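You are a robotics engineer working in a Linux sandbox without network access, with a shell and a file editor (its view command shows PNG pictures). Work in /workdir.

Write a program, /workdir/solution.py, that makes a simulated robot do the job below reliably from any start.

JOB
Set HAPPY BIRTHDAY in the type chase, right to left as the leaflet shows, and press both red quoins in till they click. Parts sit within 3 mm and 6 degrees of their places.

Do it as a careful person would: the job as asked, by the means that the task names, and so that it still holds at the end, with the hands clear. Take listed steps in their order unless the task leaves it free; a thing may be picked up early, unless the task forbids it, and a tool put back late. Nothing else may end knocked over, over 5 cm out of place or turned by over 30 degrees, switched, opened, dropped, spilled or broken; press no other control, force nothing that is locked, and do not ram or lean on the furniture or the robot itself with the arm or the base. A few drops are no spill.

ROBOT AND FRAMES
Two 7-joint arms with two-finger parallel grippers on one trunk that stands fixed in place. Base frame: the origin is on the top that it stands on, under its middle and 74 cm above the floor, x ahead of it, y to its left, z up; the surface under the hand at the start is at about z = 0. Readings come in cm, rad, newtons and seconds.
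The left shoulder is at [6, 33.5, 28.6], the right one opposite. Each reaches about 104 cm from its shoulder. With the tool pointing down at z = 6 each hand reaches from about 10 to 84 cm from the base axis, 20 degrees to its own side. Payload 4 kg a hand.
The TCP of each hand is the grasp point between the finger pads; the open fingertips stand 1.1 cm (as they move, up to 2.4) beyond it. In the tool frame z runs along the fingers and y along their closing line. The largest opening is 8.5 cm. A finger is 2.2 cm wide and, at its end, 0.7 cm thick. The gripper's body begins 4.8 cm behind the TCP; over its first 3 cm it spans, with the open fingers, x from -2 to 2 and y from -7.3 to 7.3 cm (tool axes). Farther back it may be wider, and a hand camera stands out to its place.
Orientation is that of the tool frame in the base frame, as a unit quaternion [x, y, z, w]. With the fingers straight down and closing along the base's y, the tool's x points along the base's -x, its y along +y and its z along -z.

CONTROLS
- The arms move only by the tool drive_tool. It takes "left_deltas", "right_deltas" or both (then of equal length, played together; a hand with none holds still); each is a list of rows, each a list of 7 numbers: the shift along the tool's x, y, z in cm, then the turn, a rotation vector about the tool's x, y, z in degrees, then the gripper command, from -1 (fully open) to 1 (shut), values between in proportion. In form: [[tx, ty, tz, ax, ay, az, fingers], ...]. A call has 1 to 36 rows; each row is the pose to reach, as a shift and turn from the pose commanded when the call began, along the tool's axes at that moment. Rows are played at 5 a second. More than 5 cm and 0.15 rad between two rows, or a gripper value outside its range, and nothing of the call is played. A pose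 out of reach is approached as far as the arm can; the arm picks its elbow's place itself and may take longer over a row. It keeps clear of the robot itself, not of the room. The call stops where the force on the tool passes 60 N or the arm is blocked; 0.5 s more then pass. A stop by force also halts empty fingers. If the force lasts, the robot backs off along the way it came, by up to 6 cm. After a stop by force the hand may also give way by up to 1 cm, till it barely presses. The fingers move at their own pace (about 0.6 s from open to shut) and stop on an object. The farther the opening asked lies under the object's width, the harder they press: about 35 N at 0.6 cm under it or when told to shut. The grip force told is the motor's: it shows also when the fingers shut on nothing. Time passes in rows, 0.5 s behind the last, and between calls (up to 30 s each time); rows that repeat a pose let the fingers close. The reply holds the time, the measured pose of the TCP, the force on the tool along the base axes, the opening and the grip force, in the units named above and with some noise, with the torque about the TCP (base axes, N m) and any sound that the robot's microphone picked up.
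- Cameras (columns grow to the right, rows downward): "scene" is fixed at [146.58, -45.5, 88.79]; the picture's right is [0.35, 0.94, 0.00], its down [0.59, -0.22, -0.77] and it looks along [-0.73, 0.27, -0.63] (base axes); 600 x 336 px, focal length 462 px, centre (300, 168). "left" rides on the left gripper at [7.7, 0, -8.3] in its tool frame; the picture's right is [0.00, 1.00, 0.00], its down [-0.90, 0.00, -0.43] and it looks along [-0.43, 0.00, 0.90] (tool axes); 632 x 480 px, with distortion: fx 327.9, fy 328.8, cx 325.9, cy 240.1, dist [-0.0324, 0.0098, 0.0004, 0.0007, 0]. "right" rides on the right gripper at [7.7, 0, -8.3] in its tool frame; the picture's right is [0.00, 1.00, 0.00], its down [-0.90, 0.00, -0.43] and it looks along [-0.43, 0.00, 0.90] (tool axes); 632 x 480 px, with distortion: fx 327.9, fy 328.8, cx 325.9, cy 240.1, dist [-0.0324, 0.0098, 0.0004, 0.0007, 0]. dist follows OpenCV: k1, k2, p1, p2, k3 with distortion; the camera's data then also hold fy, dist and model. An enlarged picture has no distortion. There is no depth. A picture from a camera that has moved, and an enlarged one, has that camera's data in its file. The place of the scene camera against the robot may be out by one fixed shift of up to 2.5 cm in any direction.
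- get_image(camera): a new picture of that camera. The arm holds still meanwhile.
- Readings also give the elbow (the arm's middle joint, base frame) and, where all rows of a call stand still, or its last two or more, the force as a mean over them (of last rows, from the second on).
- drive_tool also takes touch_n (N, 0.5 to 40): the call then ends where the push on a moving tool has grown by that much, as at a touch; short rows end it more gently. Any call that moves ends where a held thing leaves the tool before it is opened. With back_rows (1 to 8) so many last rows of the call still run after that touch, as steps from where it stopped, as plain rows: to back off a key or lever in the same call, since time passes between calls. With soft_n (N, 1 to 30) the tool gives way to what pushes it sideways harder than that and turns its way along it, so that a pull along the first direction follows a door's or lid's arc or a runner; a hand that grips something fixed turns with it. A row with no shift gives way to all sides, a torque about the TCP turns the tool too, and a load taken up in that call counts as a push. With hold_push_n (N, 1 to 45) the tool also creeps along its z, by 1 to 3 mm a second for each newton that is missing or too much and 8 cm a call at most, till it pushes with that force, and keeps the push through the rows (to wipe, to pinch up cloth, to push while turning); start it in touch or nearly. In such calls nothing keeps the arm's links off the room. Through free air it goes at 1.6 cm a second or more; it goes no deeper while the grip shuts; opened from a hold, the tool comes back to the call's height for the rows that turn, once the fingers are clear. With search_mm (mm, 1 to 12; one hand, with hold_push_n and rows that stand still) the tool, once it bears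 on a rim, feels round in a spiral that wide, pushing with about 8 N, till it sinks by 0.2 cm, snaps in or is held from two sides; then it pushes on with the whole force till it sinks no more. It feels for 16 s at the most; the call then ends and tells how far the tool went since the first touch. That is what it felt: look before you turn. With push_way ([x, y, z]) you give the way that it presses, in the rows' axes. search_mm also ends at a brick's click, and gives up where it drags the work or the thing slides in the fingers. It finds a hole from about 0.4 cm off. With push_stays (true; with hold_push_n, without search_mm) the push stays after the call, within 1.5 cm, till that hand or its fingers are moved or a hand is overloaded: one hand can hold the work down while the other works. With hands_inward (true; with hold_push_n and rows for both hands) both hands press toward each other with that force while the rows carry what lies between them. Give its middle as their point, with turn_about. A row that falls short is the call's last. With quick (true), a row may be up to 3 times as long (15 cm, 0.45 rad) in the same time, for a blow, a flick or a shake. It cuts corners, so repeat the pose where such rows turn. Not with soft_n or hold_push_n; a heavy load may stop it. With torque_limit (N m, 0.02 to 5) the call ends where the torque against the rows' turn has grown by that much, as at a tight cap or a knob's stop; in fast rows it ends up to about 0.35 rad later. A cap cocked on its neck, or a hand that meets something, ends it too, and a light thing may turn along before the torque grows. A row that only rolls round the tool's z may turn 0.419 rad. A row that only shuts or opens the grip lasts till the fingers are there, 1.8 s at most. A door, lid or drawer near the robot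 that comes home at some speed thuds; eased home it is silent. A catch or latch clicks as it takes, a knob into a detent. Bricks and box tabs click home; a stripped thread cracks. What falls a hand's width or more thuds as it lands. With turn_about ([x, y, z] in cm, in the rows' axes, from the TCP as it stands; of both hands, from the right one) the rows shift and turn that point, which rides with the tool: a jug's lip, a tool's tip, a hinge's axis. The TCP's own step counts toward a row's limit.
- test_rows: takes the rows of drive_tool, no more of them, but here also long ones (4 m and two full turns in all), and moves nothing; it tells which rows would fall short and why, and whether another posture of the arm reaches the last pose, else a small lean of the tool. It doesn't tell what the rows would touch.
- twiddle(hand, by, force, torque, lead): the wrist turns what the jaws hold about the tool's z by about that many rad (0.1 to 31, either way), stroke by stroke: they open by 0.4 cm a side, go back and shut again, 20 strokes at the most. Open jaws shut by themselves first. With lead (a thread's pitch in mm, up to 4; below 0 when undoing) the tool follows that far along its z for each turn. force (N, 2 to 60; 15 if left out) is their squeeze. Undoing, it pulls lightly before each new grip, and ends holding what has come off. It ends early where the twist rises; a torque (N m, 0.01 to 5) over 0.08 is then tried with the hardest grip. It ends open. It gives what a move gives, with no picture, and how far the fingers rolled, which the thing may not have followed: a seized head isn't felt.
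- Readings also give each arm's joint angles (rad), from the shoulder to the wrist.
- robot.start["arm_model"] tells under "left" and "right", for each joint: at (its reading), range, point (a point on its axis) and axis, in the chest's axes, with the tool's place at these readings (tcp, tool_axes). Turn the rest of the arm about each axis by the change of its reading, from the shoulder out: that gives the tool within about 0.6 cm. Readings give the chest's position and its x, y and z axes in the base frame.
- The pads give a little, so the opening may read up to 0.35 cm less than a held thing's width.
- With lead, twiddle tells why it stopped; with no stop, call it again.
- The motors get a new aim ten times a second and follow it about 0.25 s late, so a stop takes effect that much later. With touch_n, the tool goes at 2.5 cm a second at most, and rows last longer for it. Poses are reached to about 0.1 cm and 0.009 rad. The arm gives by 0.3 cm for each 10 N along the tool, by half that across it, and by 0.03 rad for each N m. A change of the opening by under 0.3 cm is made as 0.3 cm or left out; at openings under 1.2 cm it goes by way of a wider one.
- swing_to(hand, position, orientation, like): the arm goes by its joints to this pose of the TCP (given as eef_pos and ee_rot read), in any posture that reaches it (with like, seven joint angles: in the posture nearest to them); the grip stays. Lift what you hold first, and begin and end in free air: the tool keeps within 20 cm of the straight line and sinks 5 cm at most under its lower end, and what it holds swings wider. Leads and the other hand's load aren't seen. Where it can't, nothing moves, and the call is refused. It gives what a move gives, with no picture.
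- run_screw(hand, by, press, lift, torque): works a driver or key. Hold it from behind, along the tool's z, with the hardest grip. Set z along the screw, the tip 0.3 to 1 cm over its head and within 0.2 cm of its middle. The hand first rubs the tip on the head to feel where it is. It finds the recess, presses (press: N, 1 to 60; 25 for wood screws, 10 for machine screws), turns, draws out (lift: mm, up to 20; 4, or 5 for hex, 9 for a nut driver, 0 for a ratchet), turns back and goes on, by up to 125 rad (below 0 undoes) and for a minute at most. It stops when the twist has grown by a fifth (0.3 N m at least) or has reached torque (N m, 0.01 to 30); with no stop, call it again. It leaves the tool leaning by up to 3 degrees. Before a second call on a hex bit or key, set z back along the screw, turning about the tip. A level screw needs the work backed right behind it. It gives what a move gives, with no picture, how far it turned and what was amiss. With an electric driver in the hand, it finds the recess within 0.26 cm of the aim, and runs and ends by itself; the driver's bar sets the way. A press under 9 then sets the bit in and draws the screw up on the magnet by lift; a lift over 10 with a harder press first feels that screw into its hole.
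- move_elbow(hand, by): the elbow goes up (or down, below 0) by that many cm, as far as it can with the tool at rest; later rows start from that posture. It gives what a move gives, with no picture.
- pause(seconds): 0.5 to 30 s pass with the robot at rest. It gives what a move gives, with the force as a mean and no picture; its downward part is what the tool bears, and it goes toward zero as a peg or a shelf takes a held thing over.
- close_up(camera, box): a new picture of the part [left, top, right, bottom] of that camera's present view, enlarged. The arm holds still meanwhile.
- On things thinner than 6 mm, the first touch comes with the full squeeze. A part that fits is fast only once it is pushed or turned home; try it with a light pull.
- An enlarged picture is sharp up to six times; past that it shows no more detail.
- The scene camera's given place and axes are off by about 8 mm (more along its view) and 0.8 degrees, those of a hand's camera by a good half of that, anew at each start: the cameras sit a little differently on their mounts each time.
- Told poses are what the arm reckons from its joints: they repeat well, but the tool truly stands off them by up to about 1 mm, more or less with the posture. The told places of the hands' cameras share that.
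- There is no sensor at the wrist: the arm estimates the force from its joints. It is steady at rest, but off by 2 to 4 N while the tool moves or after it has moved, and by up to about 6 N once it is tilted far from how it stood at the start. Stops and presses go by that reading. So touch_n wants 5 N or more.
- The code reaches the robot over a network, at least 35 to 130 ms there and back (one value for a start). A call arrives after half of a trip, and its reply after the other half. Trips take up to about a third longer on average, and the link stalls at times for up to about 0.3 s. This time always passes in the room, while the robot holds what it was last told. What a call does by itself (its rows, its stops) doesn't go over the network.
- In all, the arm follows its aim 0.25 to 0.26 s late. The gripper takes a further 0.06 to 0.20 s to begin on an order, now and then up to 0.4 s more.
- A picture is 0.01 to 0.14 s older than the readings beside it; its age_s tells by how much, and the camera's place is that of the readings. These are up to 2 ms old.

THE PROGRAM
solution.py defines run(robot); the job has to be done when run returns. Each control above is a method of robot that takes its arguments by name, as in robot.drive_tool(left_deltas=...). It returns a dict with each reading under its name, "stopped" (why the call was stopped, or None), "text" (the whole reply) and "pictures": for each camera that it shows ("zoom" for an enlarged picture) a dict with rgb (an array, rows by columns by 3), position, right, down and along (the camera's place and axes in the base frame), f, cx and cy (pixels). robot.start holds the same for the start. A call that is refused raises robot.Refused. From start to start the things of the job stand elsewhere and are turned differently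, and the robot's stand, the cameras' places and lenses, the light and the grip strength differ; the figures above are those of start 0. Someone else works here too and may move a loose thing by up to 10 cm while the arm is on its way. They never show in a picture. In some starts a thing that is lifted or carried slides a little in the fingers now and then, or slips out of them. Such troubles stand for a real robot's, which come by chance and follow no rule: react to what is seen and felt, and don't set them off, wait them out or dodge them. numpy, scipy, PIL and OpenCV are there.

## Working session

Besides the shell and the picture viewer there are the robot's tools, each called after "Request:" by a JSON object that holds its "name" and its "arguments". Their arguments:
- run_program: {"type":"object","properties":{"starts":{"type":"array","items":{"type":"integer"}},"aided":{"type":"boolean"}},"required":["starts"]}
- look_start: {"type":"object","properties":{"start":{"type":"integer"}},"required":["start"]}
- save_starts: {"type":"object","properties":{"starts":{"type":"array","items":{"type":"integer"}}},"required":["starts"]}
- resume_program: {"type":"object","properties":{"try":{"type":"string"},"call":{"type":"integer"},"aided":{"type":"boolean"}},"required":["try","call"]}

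Start 0 reads:
clock: 0.0
left_eef_pos: [42.06, 18.53, 34.31]
left_ee_rot: [0.0, 1.0, 0.0, 0.0]
left_contact_force: [0.0, 0.0, 0.0]
left_wrist_torque: [0.0, 0.0, 0.0]
left_finger_gap: 8.52
left_gripper_force: 0.1
left_joint angles: [-0.031, 0.223, -0.522, 1.52, 0.112, 1.428, 2.646]
left_elbow: [14.99, 33.9, 69.7]
right_eef_pos: [49.91, -21.56, 28.9]
right_ee_rot: [0.001, 1.0, 0.001, 0.001]
right_contact_force: [0.0, 0.0, 0.0]
right_wrist_torque: [0.0, 0.0, 0.0]
right_finger_gap: 8.52
right_gripper_force: 0.0
right_joint angles: [-0.382, 0.578, -1.082, 1.442, 0.51, 1.422, 2.436]
right_elbow: [26.49, -42.21, 64.11]
chest position: [-0.0, 0.0, 28.59]
chest axes: [[1.0, -0.0002, 0.0], [0.0002, 1.0, 0.0], [0.0, 0.0, 1.0]]
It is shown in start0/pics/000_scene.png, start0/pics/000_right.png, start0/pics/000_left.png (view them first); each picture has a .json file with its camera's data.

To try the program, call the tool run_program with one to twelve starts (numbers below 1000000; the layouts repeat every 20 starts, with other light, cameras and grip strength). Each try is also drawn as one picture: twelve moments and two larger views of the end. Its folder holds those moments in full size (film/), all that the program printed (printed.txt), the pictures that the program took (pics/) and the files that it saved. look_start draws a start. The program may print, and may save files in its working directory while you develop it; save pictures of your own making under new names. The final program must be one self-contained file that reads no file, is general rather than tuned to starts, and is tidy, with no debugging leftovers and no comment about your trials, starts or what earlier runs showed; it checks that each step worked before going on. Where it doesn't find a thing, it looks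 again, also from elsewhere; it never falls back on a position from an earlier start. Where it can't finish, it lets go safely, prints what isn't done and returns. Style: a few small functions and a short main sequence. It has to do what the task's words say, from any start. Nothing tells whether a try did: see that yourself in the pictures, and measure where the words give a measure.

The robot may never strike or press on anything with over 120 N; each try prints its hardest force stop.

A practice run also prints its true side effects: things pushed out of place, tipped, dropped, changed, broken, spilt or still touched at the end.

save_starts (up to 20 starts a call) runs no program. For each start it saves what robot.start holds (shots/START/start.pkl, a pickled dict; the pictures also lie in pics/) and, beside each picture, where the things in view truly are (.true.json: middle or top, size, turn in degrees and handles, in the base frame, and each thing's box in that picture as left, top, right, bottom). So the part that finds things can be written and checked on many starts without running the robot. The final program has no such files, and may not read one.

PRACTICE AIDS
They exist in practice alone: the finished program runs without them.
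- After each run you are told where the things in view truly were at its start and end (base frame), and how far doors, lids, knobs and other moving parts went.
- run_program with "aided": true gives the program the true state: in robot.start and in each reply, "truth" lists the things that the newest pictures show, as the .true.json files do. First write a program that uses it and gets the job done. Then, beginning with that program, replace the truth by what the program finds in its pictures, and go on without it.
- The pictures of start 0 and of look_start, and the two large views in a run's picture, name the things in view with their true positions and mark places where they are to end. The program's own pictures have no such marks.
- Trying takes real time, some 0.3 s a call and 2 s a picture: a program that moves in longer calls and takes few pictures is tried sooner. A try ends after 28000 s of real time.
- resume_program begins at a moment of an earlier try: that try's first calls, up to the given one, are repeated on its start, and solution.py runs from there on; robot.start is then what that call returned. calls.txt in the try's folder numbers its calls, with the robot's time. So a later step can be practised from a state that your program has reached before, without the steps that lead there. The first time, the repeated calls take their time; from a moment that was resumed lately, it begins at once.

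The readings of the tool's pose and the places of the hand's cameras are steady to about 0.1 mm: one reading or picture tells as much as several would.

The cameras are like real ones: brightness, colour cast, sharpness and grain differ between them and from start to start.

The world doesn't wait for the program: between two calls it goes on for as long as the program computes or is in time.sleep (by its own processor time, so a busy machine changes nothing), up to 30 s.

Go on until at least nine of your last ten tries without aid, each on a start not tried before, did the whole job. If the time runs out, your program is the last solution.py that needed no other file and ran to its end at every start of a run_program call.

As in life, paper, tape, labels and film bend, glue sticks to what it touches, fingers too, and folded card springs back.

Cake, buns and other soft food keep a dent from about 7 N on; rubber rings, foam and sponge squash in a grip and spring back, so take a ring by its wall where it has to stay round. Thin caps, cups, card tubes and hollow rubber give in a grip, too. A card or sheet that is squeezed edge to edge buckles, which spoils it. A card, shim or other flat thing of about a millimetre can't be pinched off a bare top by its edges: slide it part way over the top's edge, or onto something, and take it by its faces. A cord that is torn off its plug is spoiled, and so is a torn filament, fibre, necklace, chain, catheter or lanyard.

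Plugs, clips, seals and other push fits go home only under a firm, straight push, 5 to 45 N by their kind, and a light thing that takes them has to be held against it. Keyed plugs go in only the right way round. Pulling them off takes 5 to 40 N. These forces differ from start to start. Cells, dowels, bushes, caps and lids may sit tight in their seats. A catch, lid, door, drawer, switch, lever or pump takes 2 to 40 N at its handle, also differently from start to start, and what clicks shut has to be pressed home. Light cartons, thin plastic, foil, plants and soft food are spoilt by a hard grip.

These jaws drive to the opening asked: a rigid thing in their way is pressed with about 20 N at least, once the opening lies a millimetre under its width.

```bash
cd /workdir && ls -laR . | head -50 && cat start0/pics/*.json
```

```text
.:
total 16
drwxr-xr-x  4 agent agent 4096 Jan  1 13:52 .
drwxr-xr-x 22 root  root  4096 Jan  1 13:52 ..
drwxr-xr-x  2 agent agent 4096 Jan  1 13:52 pics
drwxr-xr-x  3 agent agent 4096 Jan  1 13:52 start0

./pics:
total 8
drwxr-xr-x 2 agent agent 4096 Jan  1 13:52 .
drwxr-xr-x 4 agent agent 4096 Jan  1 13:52 ..

./start0:
total 12
drwxr-xr-x 3 agent agent 4096 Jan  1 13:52 .
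drwxr-xr-x 4 agent agent 4096 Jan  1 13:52 ..
drwxr-xr-x 2 agent agent 4096 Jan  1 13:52 pics

./start0/pics:
total 1148
drwxr-xr-x 2 agent agent   4096 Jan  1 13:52 .
drwxr-xr-x 3 agent agent   4096 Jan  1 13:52 ..
-rw-r--r-- 1 agent agent    272 Jan  1  1970 000_left.json
-rw-r--r-- 1 agent agent 431787 Jan  1  1970 000_left.png
-rw-r--r-- 1 agent agent    265 Jan  1  1970 000_right.json
-rw-r--r-- 1 agent agent 400514 Jan  1  1970 000_right.png
-rw-r--r-- 1 agent agent    195 Jan  1  1970 000_scene.json
-rw-r--r-- 1 agent agent 316243 Jan  1  1970 000_scene.png
{"position": [34.35, 18.45, 42.67], "right": [-0.0004, 1.0, -0.0004], "down": [0.9031, 0.0006, 0.4295], "along": [0.4295, -0.0002, -0.9031], "f": 327.9, "cx": 325.9, "cy": 240.1, "fy": 328.8, "dist": [-0.0324, 0.0098, 0.0004, 0.0007, 0], "model": "radial", "age_s": 0.018}{"position": [42.3, -21.52, 37.13], "right": [0.0013, 1.0, 0.0006], "down": [0.9023, -0.0014, 0.431], "along": [0.431, 0.0, -0.9023], "f": 327.9, "cx": 325.9, "cy": 240.1, "fy": 328.8, "dist": [-0.0324, 0.0098, 0.0004, 0.0007, 0], "model": "radial", "age_s": 0.042}{"position": [146.58, -45.5, 88.79], "right": [0.3488, 0.9372, 0.0], "down": [0.5924, -0.2204, -0.7749], "along": [-0.7263, 0.2703, -0.6321], "f": 461.6, "cx": 300.0, "cy": 168.0, "age_s": 0.013}
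```

View /workdir/start0/pics/000_scene.png

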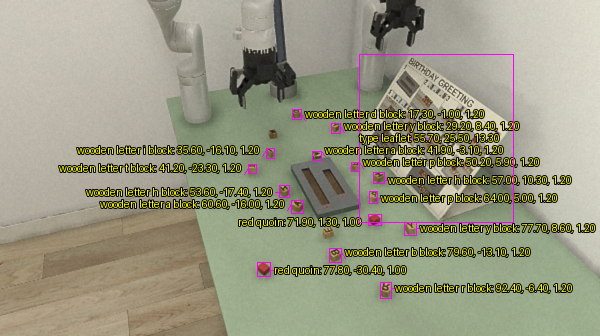

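View /workdir/start0/pics/000_right.png

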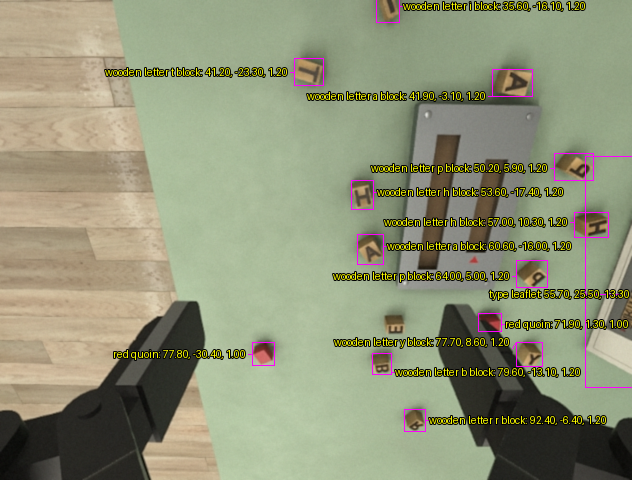

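View /workdir/start0/pics/000_left.png

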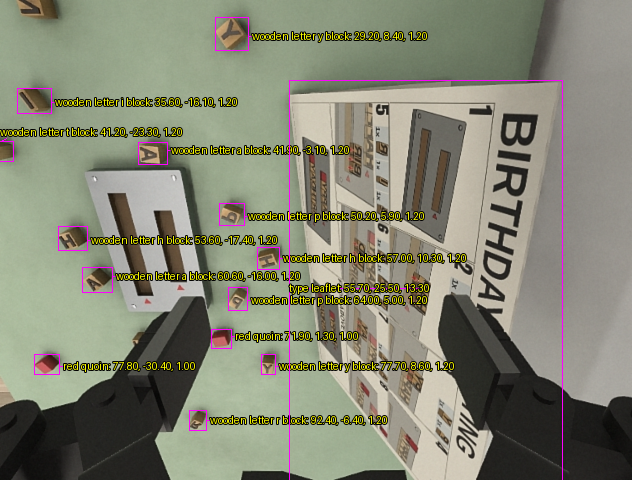

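Request:
{"name": "save_starts", "arguments": {"starts": [0,1,2,3,4,5,6,7,8,9]}}

```text
shots/0: start.pkl, pics/000_scene.true.json, pics/000_right.true.json, pics/000_left.true.json
shots/1: start.pkl, pics/000_scene.true.json, pics/000_right.true.json, pics/000_left.true.json
shots/2: start.pkl, pics/000_scene.true.json, pics/000_right.true.json, pics/000_left.true.json
shots/3: start.pkl, pics/000_scene.true.json, pics/000_right.true.json, pics/000_left.true.json
shots/4: start.pkl, pics/000_scene.true.json, pics/000_right.true.json, pics/000_left.true.json
shots/5: start.pkl, pics/000_scene.true.json, pics/000_right.true.json, pics/000_left.true.json
shots/6: start.pkl, pics/000_scene.true.json, pics/000_right.true.json, pics/000_left.true.json
shots/7: start.pkl, pics/000_scene.true.json, pics/000_right.true.json, pics/000_left.true.json
shots/8: start.pkl, pics/000_scene.true.json, pics/000_right.true.json, pics/000_left.true.json
shots/9: start.pkl, pics/000_scene.true.json, pics/000_right.true.json, pics/000_left.true.json
```

```bash
cd /workdir && nproc && free -g && python3 -c "import sys,cv2,scipy,numpy,PIL; print(sys.version, cv2.__version__, scipy.__version__, numpy.__version__, PIL.__version__)"; pip list 2>/dev/null | head -50; fc-list | head -30
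```

```text
2
               total        used        free      shared  buff/cache   available
Mem:               3           0           3           0           0           3
Swap:              0           0           0
3.13.15 (main, Aug  5 2026, 12:25:43) [GCC 15.3.0] 4.12.0 1.16.1 2.3.5 12.3.0bash: fc-list: command not found
```

Request:
{"name": "save_starts", "arguments": {"starts": [10,11,12,13,14,15,16,17,18,19]}}

```text
shots/10: start.pkl, pics/000_scene.true.json, pics/000_right.true.json, pics/000_left.true.json
shots/11: start.pkl, pics/000_scene.true.json, pics/000_right.true.json, pics/000_left.true.json
shots/12: start.pkl, pics/000_scene.true.json, pics/000_right.true.json, pics/000_left.true.json
shots/13: start.pkl, pics/000_scene.true.json, pics/000_right.true.json, pics/000_left.true.json
shots/14: start.pkl, pics/000_scene.true.json, pics/000_right.true.json, pics/000_left.true.json
shots/15: start.pkl, pics/000_scene.true.json, pics/000_right.true.json, pics/000_left.true.json
shots/16: start.pkl, pics/000_scene.true.json, pics/000_right.true.json, pics/000_left.true.json
shots/17: start.pkl, pics/000_scene.true.json, pics/000_right.true.json, pics/000_left.true.json
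shots/18: start.pkl, pics/000_scene.true.json, pics/000_right.true.json, pics/000_left.true.json
shots/19: start.pkl, pics/000_scene.true.json, pics/000_right.true.json, pics/000_left.true.json
```

```bash
cd /workdir && ls -R shots/0 && cat shots/0/pics/000_scene.true.json && python3 -c "
import pickle
d=pickle.load(open('shots/0/start.pkl','rb'))
for k,v in d.items():
    if k=='pictures':
        for c,p in v.items(): print(c,{a:(b if a!='rgb' else b.shape) for a,b in p.items()})
    else: print(k,':',v)
"
```

```text
shots/0:
pics
start.pkl

shots/0/pics:
000_left.json
000_left.png
000_left.true.json
000_right.json
000_right.png
000_right.true.json
000_scene.json
000_scene.png
000_scene.true.json
{"time_s": 0.0, "things": [{"name": "wooden letter h block", "centre": [53.6, -17.4, 1.2], "size": [1.8, 2.4, 2.3], "yaw": 104.0, "tilt": 0, "foot_top_z": [0.0, 2.3], "box": [279, 185, 289, 197]}, {"name": "wooden letter a block", "centre": [60.6, -16.0, 1.2], "size": [2.0, 2.4, 2.3], "yaw": 124.0, "tilt": 0, "foot_top_z": [0.0, 2.3], "box": [291, 200, 303, 213]}, {"name": "wooden letter p block", "centre": [64.0, 5.0, 1.2], "size": [1.6, 2.4, 2.3], "yaw": 53.0, "tilt": 0, "foot_top_z": [0.0, 2.3], "box": [369, 191, 377, 203]}, {"name": "wooden letter p block", "centre": [50.2, 5.9, 1.2], "size": [1.6, 2.4, 2.3], "yaw": -25.0, "tilt": 0, "foot_top_z": [0.0, 2.3], "box": [351, 162, 359, 171]}, {"name": "wooden letter y block", "centre": [77.7, 8.6, 1.2], "size": [2.0, 2.4, 2.3], "yaw": 82.0, "tilt": 0, "foot_top_z": [0.0, 2.3], "box": [404, 222, 416, 235]}, {"name": "wooden letter b block", "centre": [79.6, -13.1, 1.2], "size": [1.8, 2.4, 2.3], "yaw": -168.0, "tilt": 0, "foot_top_z": [0.0, 2.3], "box": [329, 248, 341, 262]}, {"name": "wooden letter i block", "centre": [35.6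, -16.1, 1.2], "size": [1.0, 2.4, 2.3], "yaw": 114.0, "tilt": 0, "foot_top_z": [0.0, 2.3], "box": [266, 148, 274, 158]}, {"name": "wooden letter r block", "centre": [92.4, -6.4, 1.2], "size": [1.8, 2.4, 2.3], "yaw": -128.0, "tilt": 0, "foot_top_z": [0.0, 2.3], "box": [380, 282, 391, 298]}, {"name": "wooden letter t block", "centre": [41.2, -23.3, 1.2], "size": [1.7, 2.4, 2.3], "yaw": -17.0, "tilt": 0, "foot_top_z": [0.0, 2.3], "box": [248, 164, 256, 173]}, {"name": "wooden letter h block", "centre": [57.0, 10.3, 1.2], "size": [1.8, 2.4, 2.3], "yaw": -163.0, "tilt": 0, "foot_top_z": [0.0, 2.3], "box": [373, 172, 384, 183]}, {"name": "wooden letter d block", "centre": [17.3, -1.0, 1.2], "size": [1.9, 2.4, 2.3], "yaw": -176.0, "tilt": 0, "foot_top_z": [0.0, 2.3], "box": [292, 109, 301, 119]}, {"name": "wooden letter a block", "centre": [41.9, -3.1, 1.2], "size": [2.0, 2.4, 2.3], "yaw": -6.0, "tilt": 0, "foot_top_z": [0.0, 2.3], "box": [312, 151, 321, 160]}, {"name": "wooden letter y block", "centre": [29.2, 8.4, 1.2], "size": [2.0, 2.4, 2.3], "yaw": 34.0, "tilt": 0, "foot_top_z": [0.0, 2.3], "box": [331, 123, 340, 133]}, {"name": "red quoin", "centre": [71.9, 1.3, 1.0], "size": [2.0, 2.4, 2.0], "yaw": -169.0, "tilt": 0, "foot_top_z": [0.0, 2.1], "box": [368, 214, 381, 225]}, {"name": "red quoin", "centre": [77.8, -30.4, 1.0], "size": [2.0, 2.4, 2.0], "yaw": -63.0, "tilt": 0, "foot_top_z": [0.0, 2.1], "box": [257, 262, 270, 276]}, {"name": "type leaflet", "centre": [55.7, 25.5, 13.3], "size": [42.0, 19.3, 26.5], "yaw": 4.0, "tilt": 0, "foot_top_z": [0.0, 26.5], "box": [359, 54, 513, 222]}]}stopped : None
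text : clock: 0.0
left_eef_pos: [42.06, 18.53, 34.31]
left_ee_rot: [0.0, 1.0, 0.0, 0.0]
left_contact_force: [0.0, 0.0, 0.0]
left_wrist_torque: [0.0, 0.0, 0.0]
left_finger_gap: 8.52
left_gripper_force: 0.1
left_joint angles: [-0.031, 0.223, -0.522, 1.52, 0.112, 1.428, 2.646]
left_elbow: [14.99, 33.9, 69.7]
right_eef_pos: [49.91, -21.56, 28.9]
right_ee_rot: [0.001, 1.0, 0.001, 0.001]
right_contact_force: [0.0, 0.0, 0.0]
right_wrist_torque: [0.0, 0.0, 0.0]
right_finger_gap: 8.52
right_gripper_force: 0.0
right_joint angles: [-0.382, 0.578, -1.082, 1.442, 0.51, 1.422, 2.436]
right_elbow: [26.49, -42.21, 64.11]
chest position: [-0.0, 0.0, 28.59]
chest axes: [[1.0, -0.0002, 0.0], [0.0002, 1.0, 0.0], [0.0, 0.0, 1.0]]
clock : 0.0
left_eef_pos : [42.06, 18.53, 34.31]
left_ee_rot : [0.0, 1.0, 0.0, 0.0]
left_contact_force : [0.0, 0.0, 0.0]
left_wrist_torque : [0.0, 0.0, 0.0]
left_finger_gap : 8.52
left_gripper_force : 0.1
left_joint angles : [-0.031, 0.223, -0.522, 1.52, 0.112, 1.428, 2.646]
left_elbow : [14.99, 33.9, 69.7]
right_eef_pos : [49.91, -21.56, 28.9]
right_ee_rot : [0.001, 1.0, 0.001, 0.001]
right_contact_force : [0.0, 0.0, 0.0]
right_wrist_torque : [0.0, 0.0, 0.0]
right_finger_gap : 8.52
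right_gripper_force : 0.0
right_joint angles : [-0.382, 0.578, -1.082, 1.442, 0.51, 1.422, 2.436]
right_elbow : [26.49, -42.21, 64.11]
chest position : [-0.0, 0.0, 28.59]
chest axes : [[1.0, -0.0002, 0.0], [0.0002, 1.0, 0.0], [0.0, 0.0, 1.0]]
scene {'position': array([146.58, -45.5 ,  88.79]), 'right': array([0.3488, 0.9372, 0.    ]), 'down': array([ 0.5924, -0.2204, -0.7749]), 'along': array([-0.7263,  0.2703, -0.6321]), 'f': 461.6, 'cx': 300.0, 'cy': 168.0, 'age_s': 0.013, 'rgb': (336, 600, 3)}
right {'position': array([ 42.3 , -21.52,  37.13]), 'right': array([1.3e-03, 1.0e+00, 6.0e-04]), 'down': array([ 0.9023, -0.0014,  0.431 ]), 'along': array([ 0.431 ,  0.    , -0.9023]), 'f': 327.9, 'cx': 325.9, 'cy': 240.1, 'fy': 328.8, 'dist': array([-0.0324,  0.0098,  0.0004,  0.0007,  0.    ]), 'model': 'radial', 'age_s': 0.042, 'rgb': (480, 632, 3)}
left {'position': array([34.35, 18.45, 42.67]), 'right': array([-4.e-04,  1.e+00, -4.e-04]), 'down': array([9.031e-01, 6.000e-04, 4.295e-01]), 'along': array([ 4.295e-01, -2.000e-04, -9.031e-01]), 'f': 327.9, 'cx': 325.9, 'cy': 240.1, 'fy': 328.8, 'dist': array([-0.0324,  0.0098,  0.0004,  0.0007,  0.    ]), 'model': 'radial', 'age_s': 0.018, 'rgb': (480, 632, 3)}
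arm_model : {'left': {'at': [-0.03124, 0.2234, -0.52133, 1.52036, 0.1117, 1.42838, 2.6454], 'range': [[-3.05433, 3.05433], [-2.19911, 2.19911], [-3.05433, 3.05433], [0.03491, 2.53073], [-3.05433, 3.05433], [-2.04204, 2.04204], [-3.05433, 3.05433]], 'point': [[6.0, 33.0, -12.83], [5.98, 33.54, 0.0], [10.62, 34.32, 20.52], [14.99, 33.9, 41.1], [32.85, 23.54, 38.2], [42.06, 18.54, 36.69], [42.05, 18.53, 19.94]], 'axis': [[0.0, 0.0, -1.0], [-0.0313, 0.9995, 0.0], [0.2214, 0.0069, 0.9751], [0.4583, 0.8819, -0.1103], [0.8709, -0.4704, -0.1427], [0.4752, 0.8799, 0.0001], [-0.0007, 0.0004, -1.0]], 'slides': [False, False, False, False, False, False, False], 'tcp': [42.04, 18.54, 5.74], 'tool_axes': [[-1.0, -0.0009, 0.0007], [-0.0009, 1.0, 0.0004], [-0.0007, 0.0004, -1.0]]}, 'right': {'at': [-0.38275, 0.57735, -1.0828, 1.44251, 0.50894, 1.42175, 2.43561], 'range': [[-3.05433, 3.05433], [-2.19911, 2.19911], [-3.05433, 3.05433], [0.03491, 2.53073], [-3.05433, 3.05433], [-2.04204, 2.04204], [-3.05433, 3.05433]], 'point': [[6.0, -33.0, -12.83], [5.8, -33.5, 0.0], [16.21, -38.38, 17.63], [26.54, -42.21, 35.57], [41.92, -28.4, 32.82], [49.89, -21.59, 31.27], [49.9, -21.56, 14.52]], 'axis': [[0.0, 0.0, 1.0], [0.3734, 0.9277, 0.0], [-0.5063, 0.2038, -0.8379], [-0.5114, 0.7114, 0.4821], [-0.7534, -0.641, 0.1466], [-0.648, 0.7616, 0.0001], [-0.0013, -0.0013, 1.0]], 'slides': [False, False, False, False, False, False, False], 'tcp': [49.92, -21.54, 0.32], 'tool_axes': [[-1.0, 0.001, -0.0013], [0.001, 1.0, 0.0013], [0.0013, 0.0013, -1.0]]}}
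```

```bash
cd /workdir && mkdir -p dev view && cat > dev/mont.py <<'E'
import pickle,cv2,numpy as np,sys
def load(s): return pickle.load(open(f'/workdir/shots/{s}/start.pkl','rb'))
for g in range(2):
    ims=[]
    for s in range(g*10,g*10+10):
        im=load(s)['pictures']['scene']['rgb'].copy()
        cv2.putText(im,str(s),(5,25),0,1,(255,0,0),2)
        im=cv2.resize(im,(600,336))
        ims.append(im)
    ims+= [np.zeros_like(ims[0])]*2
    M=np.vstack([np.hstack(ims[i:i+3]) for i in range(0,12,3)])
    cv2.imwrite(f'/workdir/view/scenes{g}.png',M[...,::-1])
E
python3 dev/mont.py; python3 - <<'E'
import json,pickle,numpy as np
for s in range(20):
    th={}
    for c in ['scene','left','right']:
        for t in json.load(open(f'/workdir/shots/{s}/pics/000_{c}.true.json'))['things']:
            th[(t['name'],tuple(t['centre']))]=t
    d=pickle.load(open(f'/workdir/shots/{s}/start.pkl','rb'))
    print(s,d['left_eef_pos'],d['right_eef_pos'],d['pictures']['scene']['position'],d['chest position'],len(th))
    print('   ',' '.join(f"{n.replace('wooden letter ','').replace(' block','')}({c[0]:.0f},{c[1]:.0f},{c[2]};{t['yaw']:.0f})" for (n,c),t in th.items()))
E
```

```text
0 [42.06, 18.53, 34.31] [49.91, -21.56, 28.9] [146.58 -45.5   88.79] [-0.0, 0.0, 28.59] 16
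    h(54,-17,1.2;104) a(61,-16,1.2;124) p(64,5,1.2;53) p(50,6,1.2;-25) y(78,9,1.2;82) b(80,-13,1.2;-168) i(36,-16,1.2;114) r(92,-6,1.2;-128) t(41,-23,1.2;-17) h(57,10,1.2;-163) d(17,-1,1.2;-176) a(42,-3,1.2;-6) y(29,8,1.2;34) red quoin(72,1,1.0;-169) red quoin(78,-30,1.0;-63) type leaflet(56,26,13.3;4)
1 [43.97, 13.38, 27.98] [41.45, -19.98, 29.73] [117.42 -32.21  74.09] [0.02, -0.0, 28.58] 16
    h(52,7,1.2;109) a(84,-1,1.2;-59) p(28,17,1.2;29) p(27,8,1.2;175) y(66,4,1.2;-1) b(80,-18,1.2;57) i(28,-18,1.2;-103) r(83,6,1.2;-55) t(38,2,1.2;-120) h(67,-15,1.2;74) d(30,-3,1.2;-103) a(59,9,1.2;-90) y(35,-9,1.2;-123) red quoin(55,-29,1.0;138) red quoin(73,-16,1.0;130) type leaflet(54,26,13.3;12)
2 [43.18, 15.83, 24.64] [49.2, -23.13, 28.41] [-18.69 -21.75  60.21] [0.02, -0.0, 28.57] 16
    h(59,6,1.2;38) a(64,6,1.2;-143) p(17,-14,1.2;-157) p(64,-14,1.2;-152) y(88,4,1.2;8) b(94,1,1.2;67) i(48,1,1.2;85) r(58,-26,1.2;46) t(46,-19,1.2;44) h(41,-8,1.2;177) d(32,-11,1.2;-106) a(46,-24,1.2;155) y(25,0,1.2;147) red quoin(81,-5,1.0;-165) red quoin(77,-14,1.0;148) type leaflet(62,24,13.3;-13)
3 [53.7, 8.43, 29.77] [45.69, -41.06, 29.64] [117.18 -49.25  65.41] [-0.0, 0.0, 28.58] 16
    h(58,-19,1.2;74) a(75,-0,1.2;-93) p(15,-13,1.2;-142) p(41,-21,1.2;-140) y(85,3,1.2;116) b(57,-24,1.2;-168) i(30,-14,1.2;2) r(51,-16,1.2;-115) t(65,4,1.2;91) h(73,-24,1.2;47) d(57,3,1.2;78) a(42,2,1.2;-158) y(40,-12,1.2;123) red quoin(72,4,1.0;-124) red quoin(76,7,1.0;161) type leaflet(47,18,13.3;1)
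4 [47.46, 26.48, 26.67] [43.96, -13.67, 32.52] [-18.3   25.44 128.44] [-0.01, -0.0, 28.6] 16
    h(44,-16,1.2;46) a(40,-28,1.2;144) p(19,-14,1.2;-128) p(34,28,1.2;-134) y(18,-10,1.2;-136) b(35,-29,1.2;78) i(16,27,1.2;161) r(9,-12,1.2;-4) t(35,11,1.2;-41) h(21,-37,1.2;-129) d(16,16,1.2;143) a(11,5,1.2;-7) y(23,12,1.2;27) red quoin(14,-16,1.0;-109) red quoin(14,-29,1.0;-109) type leaflet(60,-4,13.3;-91)
5 [50.79, 40.98, 30.26] [45.7, -5.55, 26.17] [ 14.72 -86.64  37.45] [0.0, -0.01, 28.56] 16
    h(23,19,1.2;-144) a(42,-4,1.2;11) p(34,14,1.2;10) p(38,28,1.2;-164) y(16,-8,1.2;-60) b(42,-19,1.2;128) i(34,36,1.2;55) r(12,-18,1.2;12) t(28,32,1.2;168) h(35,-22,1.2;126) d(26,12,1.2;153) a(30,25,1.2;-110) y(36,9,1.2;-50) red quoin(28,-29,1.0;178) red quoin(23,-37,1.0;-105) type leaflet(59,-6,13.3;-86)
6 [42.94, 16.44, 27.63] [47.26, -26.72, 32.78] [113.84 -48.    68.8 ] [0.01, 0.0, 28.57] 16
    h(27,-7,1.2;-177) a(80,-6,1.2;-12) p(67,2,1.2;85) p(39,-4,1.2;-179) y(37,4,1.2;-166) b(56,-21,1.2;129) i(37,-19,1.2;-26) r(69,-6,1.2;-177) t(48,-18,1.2;85) h(87,4,1.2;133) d(21,8,1.2;-168) a(57,7,1.2;-38) y(51,2,1.2;-79) red quoin(72,0,1.0;67) red quoin(72,-28,1.0;-104) type leaflet(61,24,13.3;-12)
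7 [51.58, 17.18, 23.96] [47.42, -26.54, 24.51] [107.8  -28.62  78.96] [0.01, 0.0, 28.6] 16
    h(57,-26,1.2;96) a(66,6,1.2;97) p(19,-4,1.2;-176) p(59,7,1.2;139) y(81,-7,1.2;-28) b(67,2,1.2;-166) i(43,-7,1.2;157) r(77,1,1.2;-92) t(36,3,1.2;83) h(87,-9,1.2;-115) d(41,1,1.2;-31) a(53,7,1.2;-34) y(26,-7,1.2;-161) red quoin(72,-5,1.0;-26) red quoin(69,-28,1.0;130) type leaflet(59,22,13.3;-2)
8 [40.84, 21.12, 34.34] [42.05, -18.65, 31.47] [103.07 -66.07  60.36] [0.01, 0.0, 28.57] 16
    h(31,-2,1.2;137) a(73,0,1.2;-116) p(35,-12,1.2;-86) p(45,7,1.2;65) y(69,6,1.2;179) b(78,-13,1.2;58) i(47,-20,1.2;-23) r(90,-5,1.2;173) t(29,3,1.2;70) h(60,5,1.2;92) d(55,8,1.2;96) a(20,1,1.2;-74) y(32,17,1.2;-105) red quoin(56,-16,1.0;89) red quoin(78,-6,1.0;-80) type leaflet(59,23,13.3;-3)
9 [45.41, 7.1, 23.92] [37.4, -26.75, 33.18] [129.17 -42.96 113.98] [-0.01, 0.0, 28.55] 16
    h(39,-9,1.2;-18) a(41,-18,1.2;-18) p(58,-23,1.2;49) p(52,-21,1.2;162) y(40,-0,1.2;132) b(72,2,1.2;-161) i(18,-14,1.2;109) r(86,-6,1.2;16) t(23,-0,1.2;-62) h(88,-22,1.2;-109) d(35,-10,1.2;125) a(34,2,1.2;-85) y(33,-17,1.2;-29) red quoin(64,-15,1.0;-71) red quoin(80,-2,1.0;144) type leaflet(43,21,13.3;7)
10 [44.11, 13.25, 32.48] [48.49, -24.62, 27.61] [101.69 -68.36  63.57] [-0.01, -0.0, 28.58] 16
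    h(30,9,1.2;-54) a(78,-28,1.2;96) p(63,4,1.2;49) p(22,-14,1.2;88) y(85,-6,1.2;72) b(68,-11,1.2;112) i(42,-23,1.2;64) r(70,-1,1.2;-12) t(54,-22,1.2;-137) h(57,7,1.2;160) d(38,4,1.2;-110) a(32,-4,1.2;29) y(22,2,1.2;13) red quoin(70,6,1.0;60) red quoin(78,-7,1.0;130) type leaflet(63,21,13.3;-3)
11 [43.24, 47.66, 31.45] [37.64, 1.01, 25.06] [-11.75   9.58 107.37] [0.0, -0.0, 28.58] 16
    h(21,-12,1.2;158) a(42,-30,1.2;-171) p(22,13,1.2;-76) p(39,22,1.2;-158) y(16,-24,1.2;-87) b(31,-43,1.2;153) i(36,29,1.2;-104) r(32,-21,1.2;74) t(28,14,1.2;19) h(14,-5,1.2;133) d(19,-1,1.2;130) a(12,5,1.2;-141) y(25,35,1.2;91) red quoin(36,-24,1.0;128) red quoin(18,-30,1.0;9) type leaflet(57,1,13.3;-78)
12 [44.64, 10.98, 26.71] [47.69, -25.97, 26.04] [109.64 -36.59  78.26] [-0.0, 0.01, 28.59] 16
    h(55,4,1.2;23) a(47,2,1.2;-6) p(23,-5,1.2;14) p(24,6,1.2;3) y(78,4,1.2;-121) b(63,-30,1.2;67) i(39,-3,1.2;-7) r(87,11,1.2;-139) t(34,-20,1.2;-35) h(42,-12,1.2;-147) d(45,-26,1.2;21) a(36,-10,1.2;58) y(31,-6,1.2;124) red quoin(59,-15,1.0;40) red quoin(84,-13,1.0;123) type leaflet(59,22,13.3;-3)
13 [44.4, 31.41, 29.97] [45.79, -4.35, 25.68] [ 3.89 17.88 97.89] [0.0, 0.0, 28.59] 16
    h(33,24,1.2;83) a(28,-22,1.2;-18) p(9,15,1.2;-78) p(13,-5,1.2;-34) y(44,-5,1.2;95) b(30,-36,1.2;174) i(39,18,1.2;137) r(40,-25,1.2;-11) t(27,34,1.2;30) h(29,10,1.2;100) d(18,-17,1.2;-41) a(11,3,1.2;-168) y(37,7,1.2;-53) red quoin(40,-19,1.0;-169) red quoin(19,-24,1.0;-80) type leaflet(61,-2,13.3;-98)
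14 [51.81, 16.43, 24.35] [52.77, -23.37, 27.33] [101.64 -44.28  73.17] [-0.01, 0.01, 28.58] 16
    h(42,3,1.2;56) a(72,-19,1.2;34) p(66,7,1.2;-109) p(54,8,1.2;-119) y(38,-14,1.2;139) b(78,-12,1.2;129) r(86,-8,1.2;-37) t(50,-24,1.2;133) h(62,-17,1.2;7) d(70,-0,1.2;-10) a(38,-4,1.2;38) y(31,5,1.2;125) red quoin(61,7,1.0;-53) red quoin(62,-22,1.0;-77) type leaflet(60,22,13.3;0) e(72,-12,1.2;2)
15 [44.52, 11.32, 26.63] [46.65, -27.87, 34.25] [106.77 -57.3   77.27] [-0.02, -0.01, 28.58] 16
    h(47,-23,1.2;-98) a(86,-12,1.2;158) p(34,-0,1.2;39) p(50,7,1.2;-142) y(76,14,1.2;50) b(50,-14,1.2;-37) i(55,-20,1.2;174) r(68,7,1.2;66) t(32,-19,1.2;-148) h(74,-4,1.2;73) d(56,3,1.2;38) a(22,13,1.2;-9) y(27,-1,1.2;178) red quoin(73,1,1.0;-26) red quoin(82,-20,1.0;-31) type leaflet(51,23,13.3;0)
16 [43.1, 16.0, 30.51] [47.9, -25.67, 34.21] [-35.6   42.04  69.63] [-0.01, -0.0, 28.58] 16
    h(40,-12,1.2;173) a(28,-21,1.2;36) p(12,25,1.2;119) p(18,-8,1.2;-42) y(49,-24,1.2;-175) i(28,32,1.2;117) r(28,-32,1.2;-56) t(30,25,1.2;-168) h(15,-31,1.2;-57) d(19,13,1.2;-16) a(21,20,1.2;-116) y(32,14,1.2;142) red quoin(28,-13,1.0;61) red quoin(10,-22,1.0;57) type leaflet(57,4,13.3;-83) e(23,-17,1.2;-88)
17 [44.18, 12.93, 33.07] [47.87, -25.85, 32.71] [117.68 -43.1   55.16] [-0.0, -0.0, 28.6] 16
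    h(48,-16,1.2;103) a(52,4,1.2;-44) p(41,-4,1.2;101) p(57,9,1.2;39) y(77,-7,1.2;6) b(62,6,1.2;103) i(49,8,1.2;-62) r(87,-11,1.2;47) t(44,2,1.2;-35) h(72,7,1.2;-54) d(35,-12,1.2;169) a(31,-23,1.2;-119) y(22,-16,1.2;168) red quoin(77,-15,1.0;151) red quoin(75,-22,1.0;-4) type leaflet(48,23,13.3;4)
18 [43.04, 16.12, 28.05] [48.01, -25.54, 32.41] [ 99.7  -35.53  89.89] [0.0, -0.01, 28.57] 16
    h(55,2,1.2;-97) a(47,-24,1.2;-41) p(47,-18,1.2;-124) p(23,9,1.2;71) y(87,3,1.2;54) b(83,-2,1.2;69) i(22,-11,1.2;179) r(70,-26,1.2;79) t(38,7,1.2;-173) h(68,-14,1.2;42) d(15,13,1.2;131) a(29,-2,1.2;10) y(39,-8,1.2;-87) red quoin(76,-4,1.0;-107) red quoin(77,-9,1.0;67) type leaflet(56,21,13.3;0)
19 [44.24, 12.54, 24.16] [41.64, -19.51, 26.47] [113.95  20.56  60.88] [0.01, 0.0, 28.59] 16
    h(56,-3,1.2;24) a(43,-3,1.2;160) p(79,4,1.2;-88) p(67,-10,1.2;-57) y(50,22,1.2;97) b(40,7,1.2;64) i(62,-4,1.2;-169) r(33,-6,1.2;-125) t(74,4,1.2;52) h(28,-2,1.2;135) d(74,18,1.2;-69) a(66,26,1.2;39) y(78,-8,1.2;88) red quoin(39,2,1.0;-154) red quoin(42,16,1.0;34) e(38,12,1.2;-178)
```

View /workdir/view/scenes0.png

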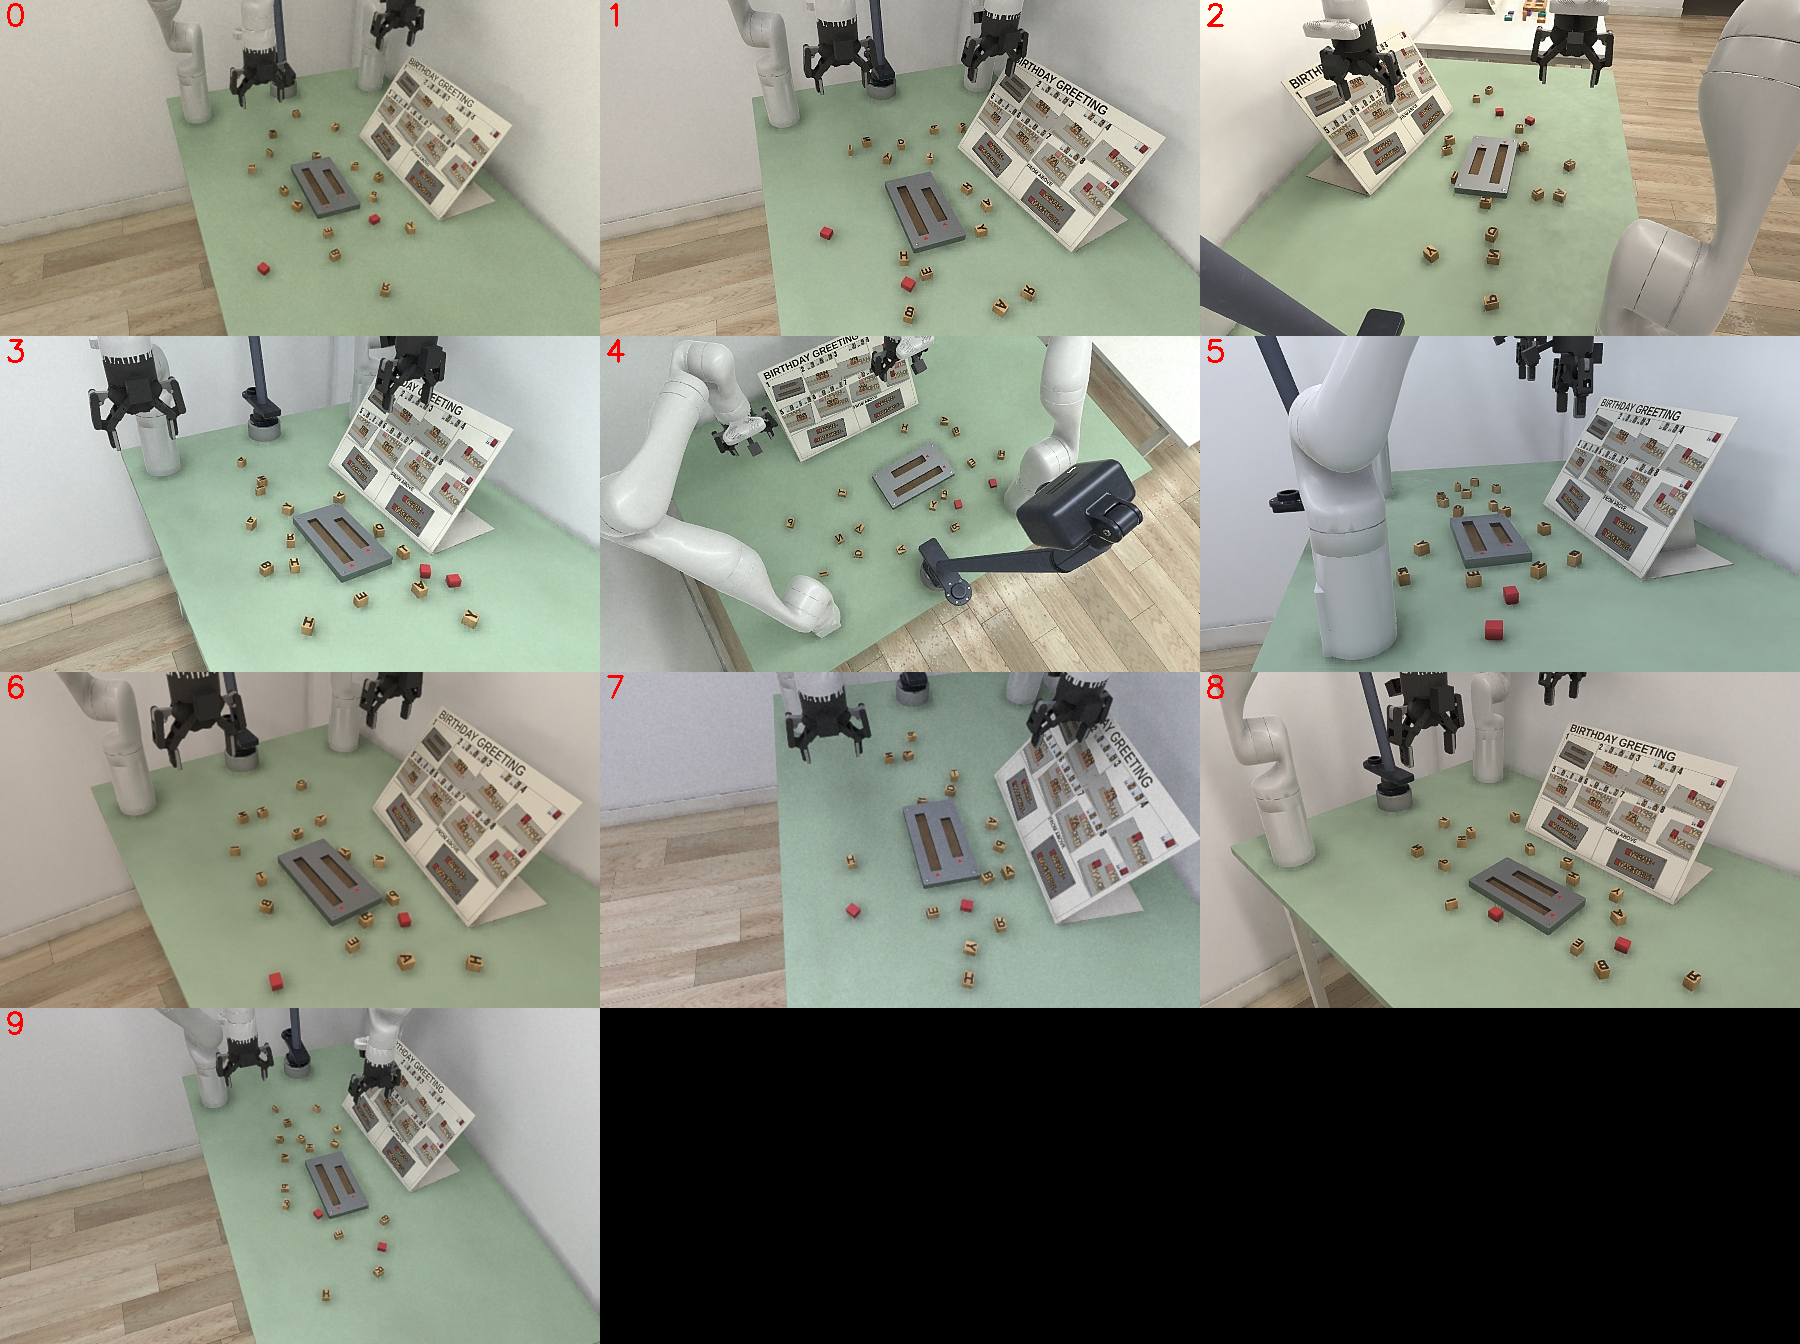

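View /workdir/view/scenes1.png

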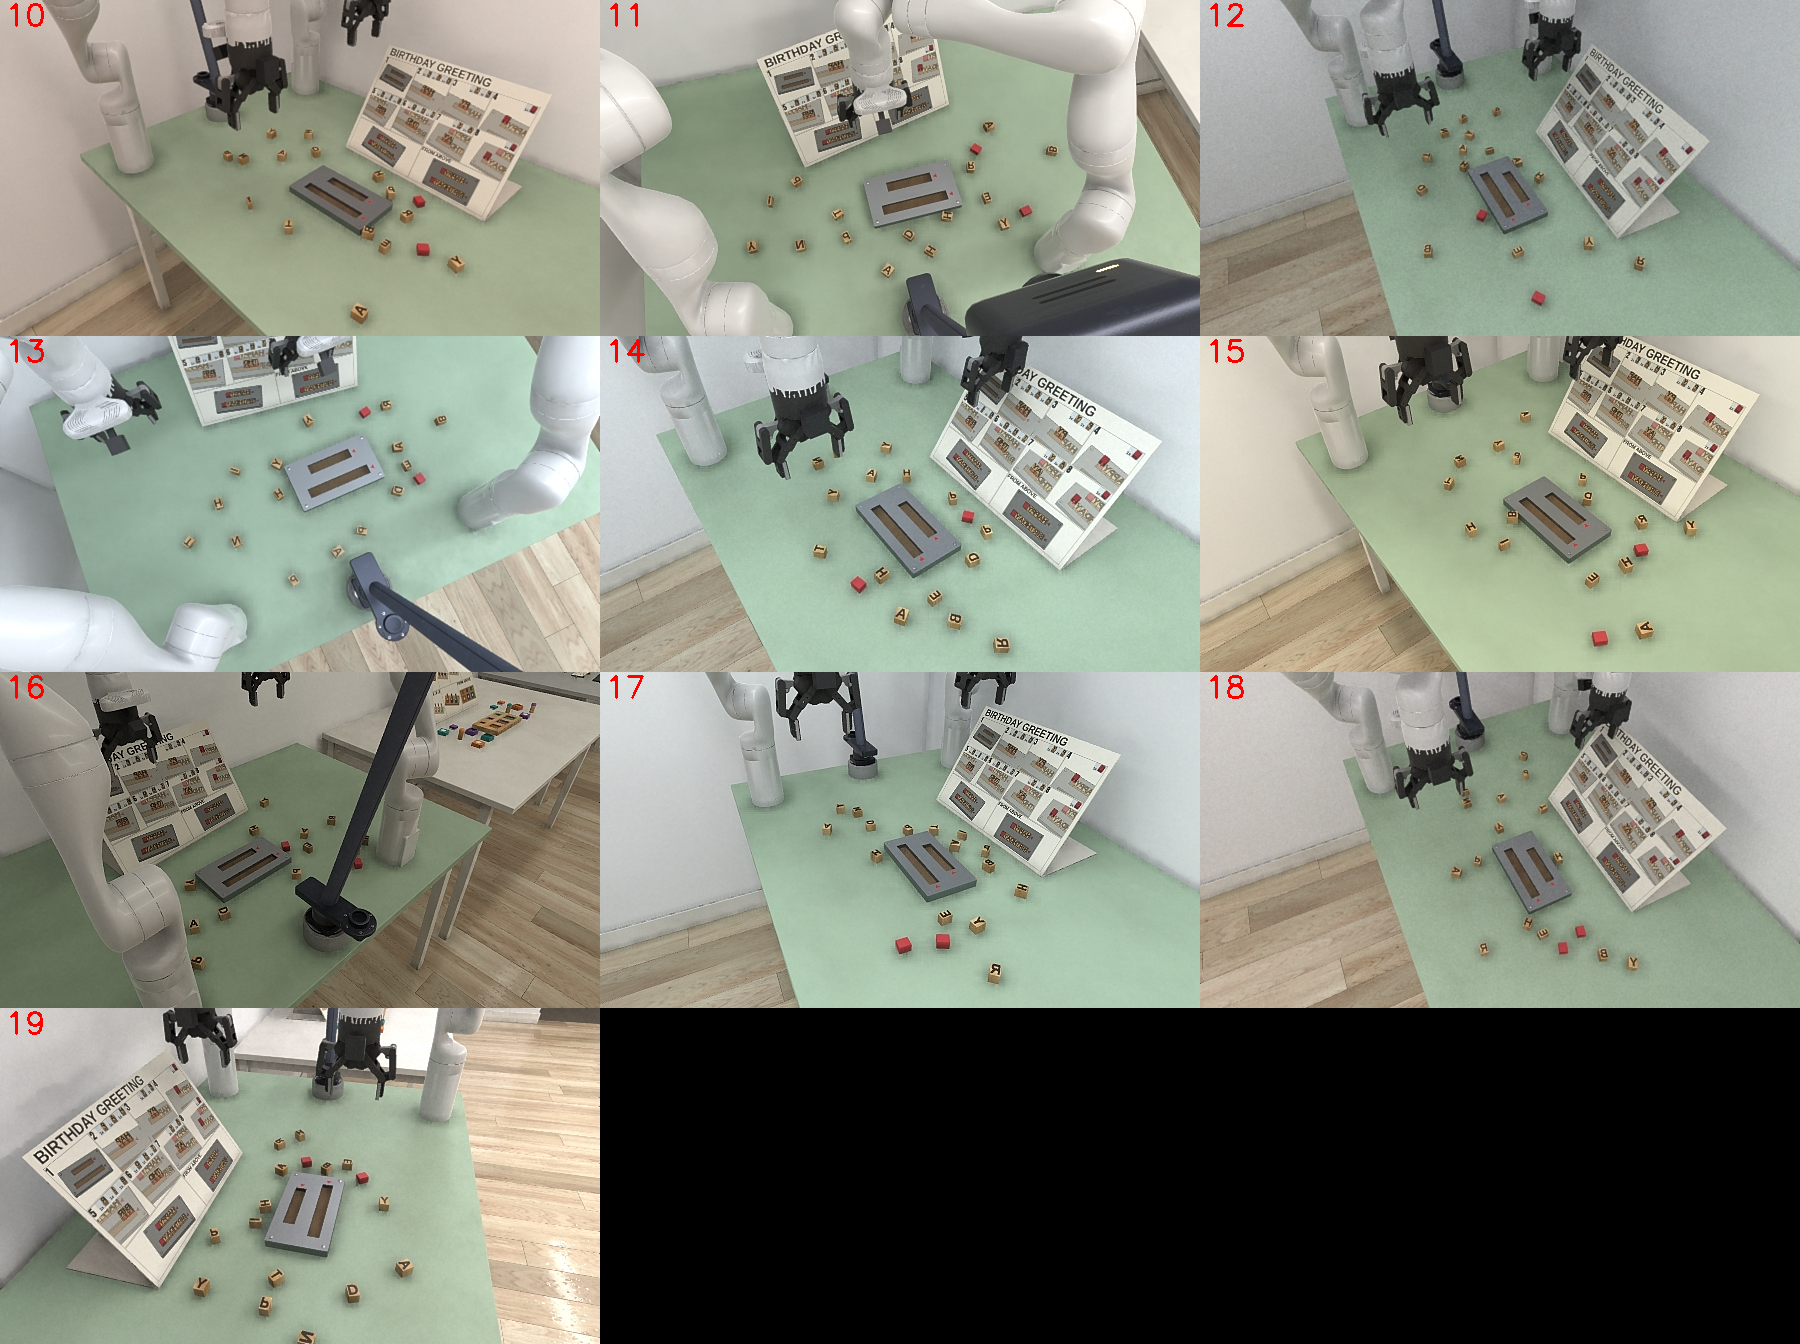

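```bash
cd /workdir && cat > solution.py <<'E'
import numpy as np, pickle
from PIL import Image
def run(robot):
    r=robot.close_up(camera="scene", box=[320,40,520,230])
    print(r['text'])
    print({k:(v if k!='rgb' else v.shape) for k,v in r['pictures']['zoom'].items()})
    print(r.keys())
    for b in ([330,50,430,130],[410,60,520,150],[320,110,420,190],[400,130,500,230],[255,150,400,240]):
        r=robot.close_up(camera="scene", box=b)
        print({k:(v if k!='rgb' else v.shape) for k,v in r['pictures']['zoom'].items()})
    print(robot.start.get('truth'))
    print([x for x in dir(robot) if not x.startswith('_')])
E
```

```text
(no output)
```

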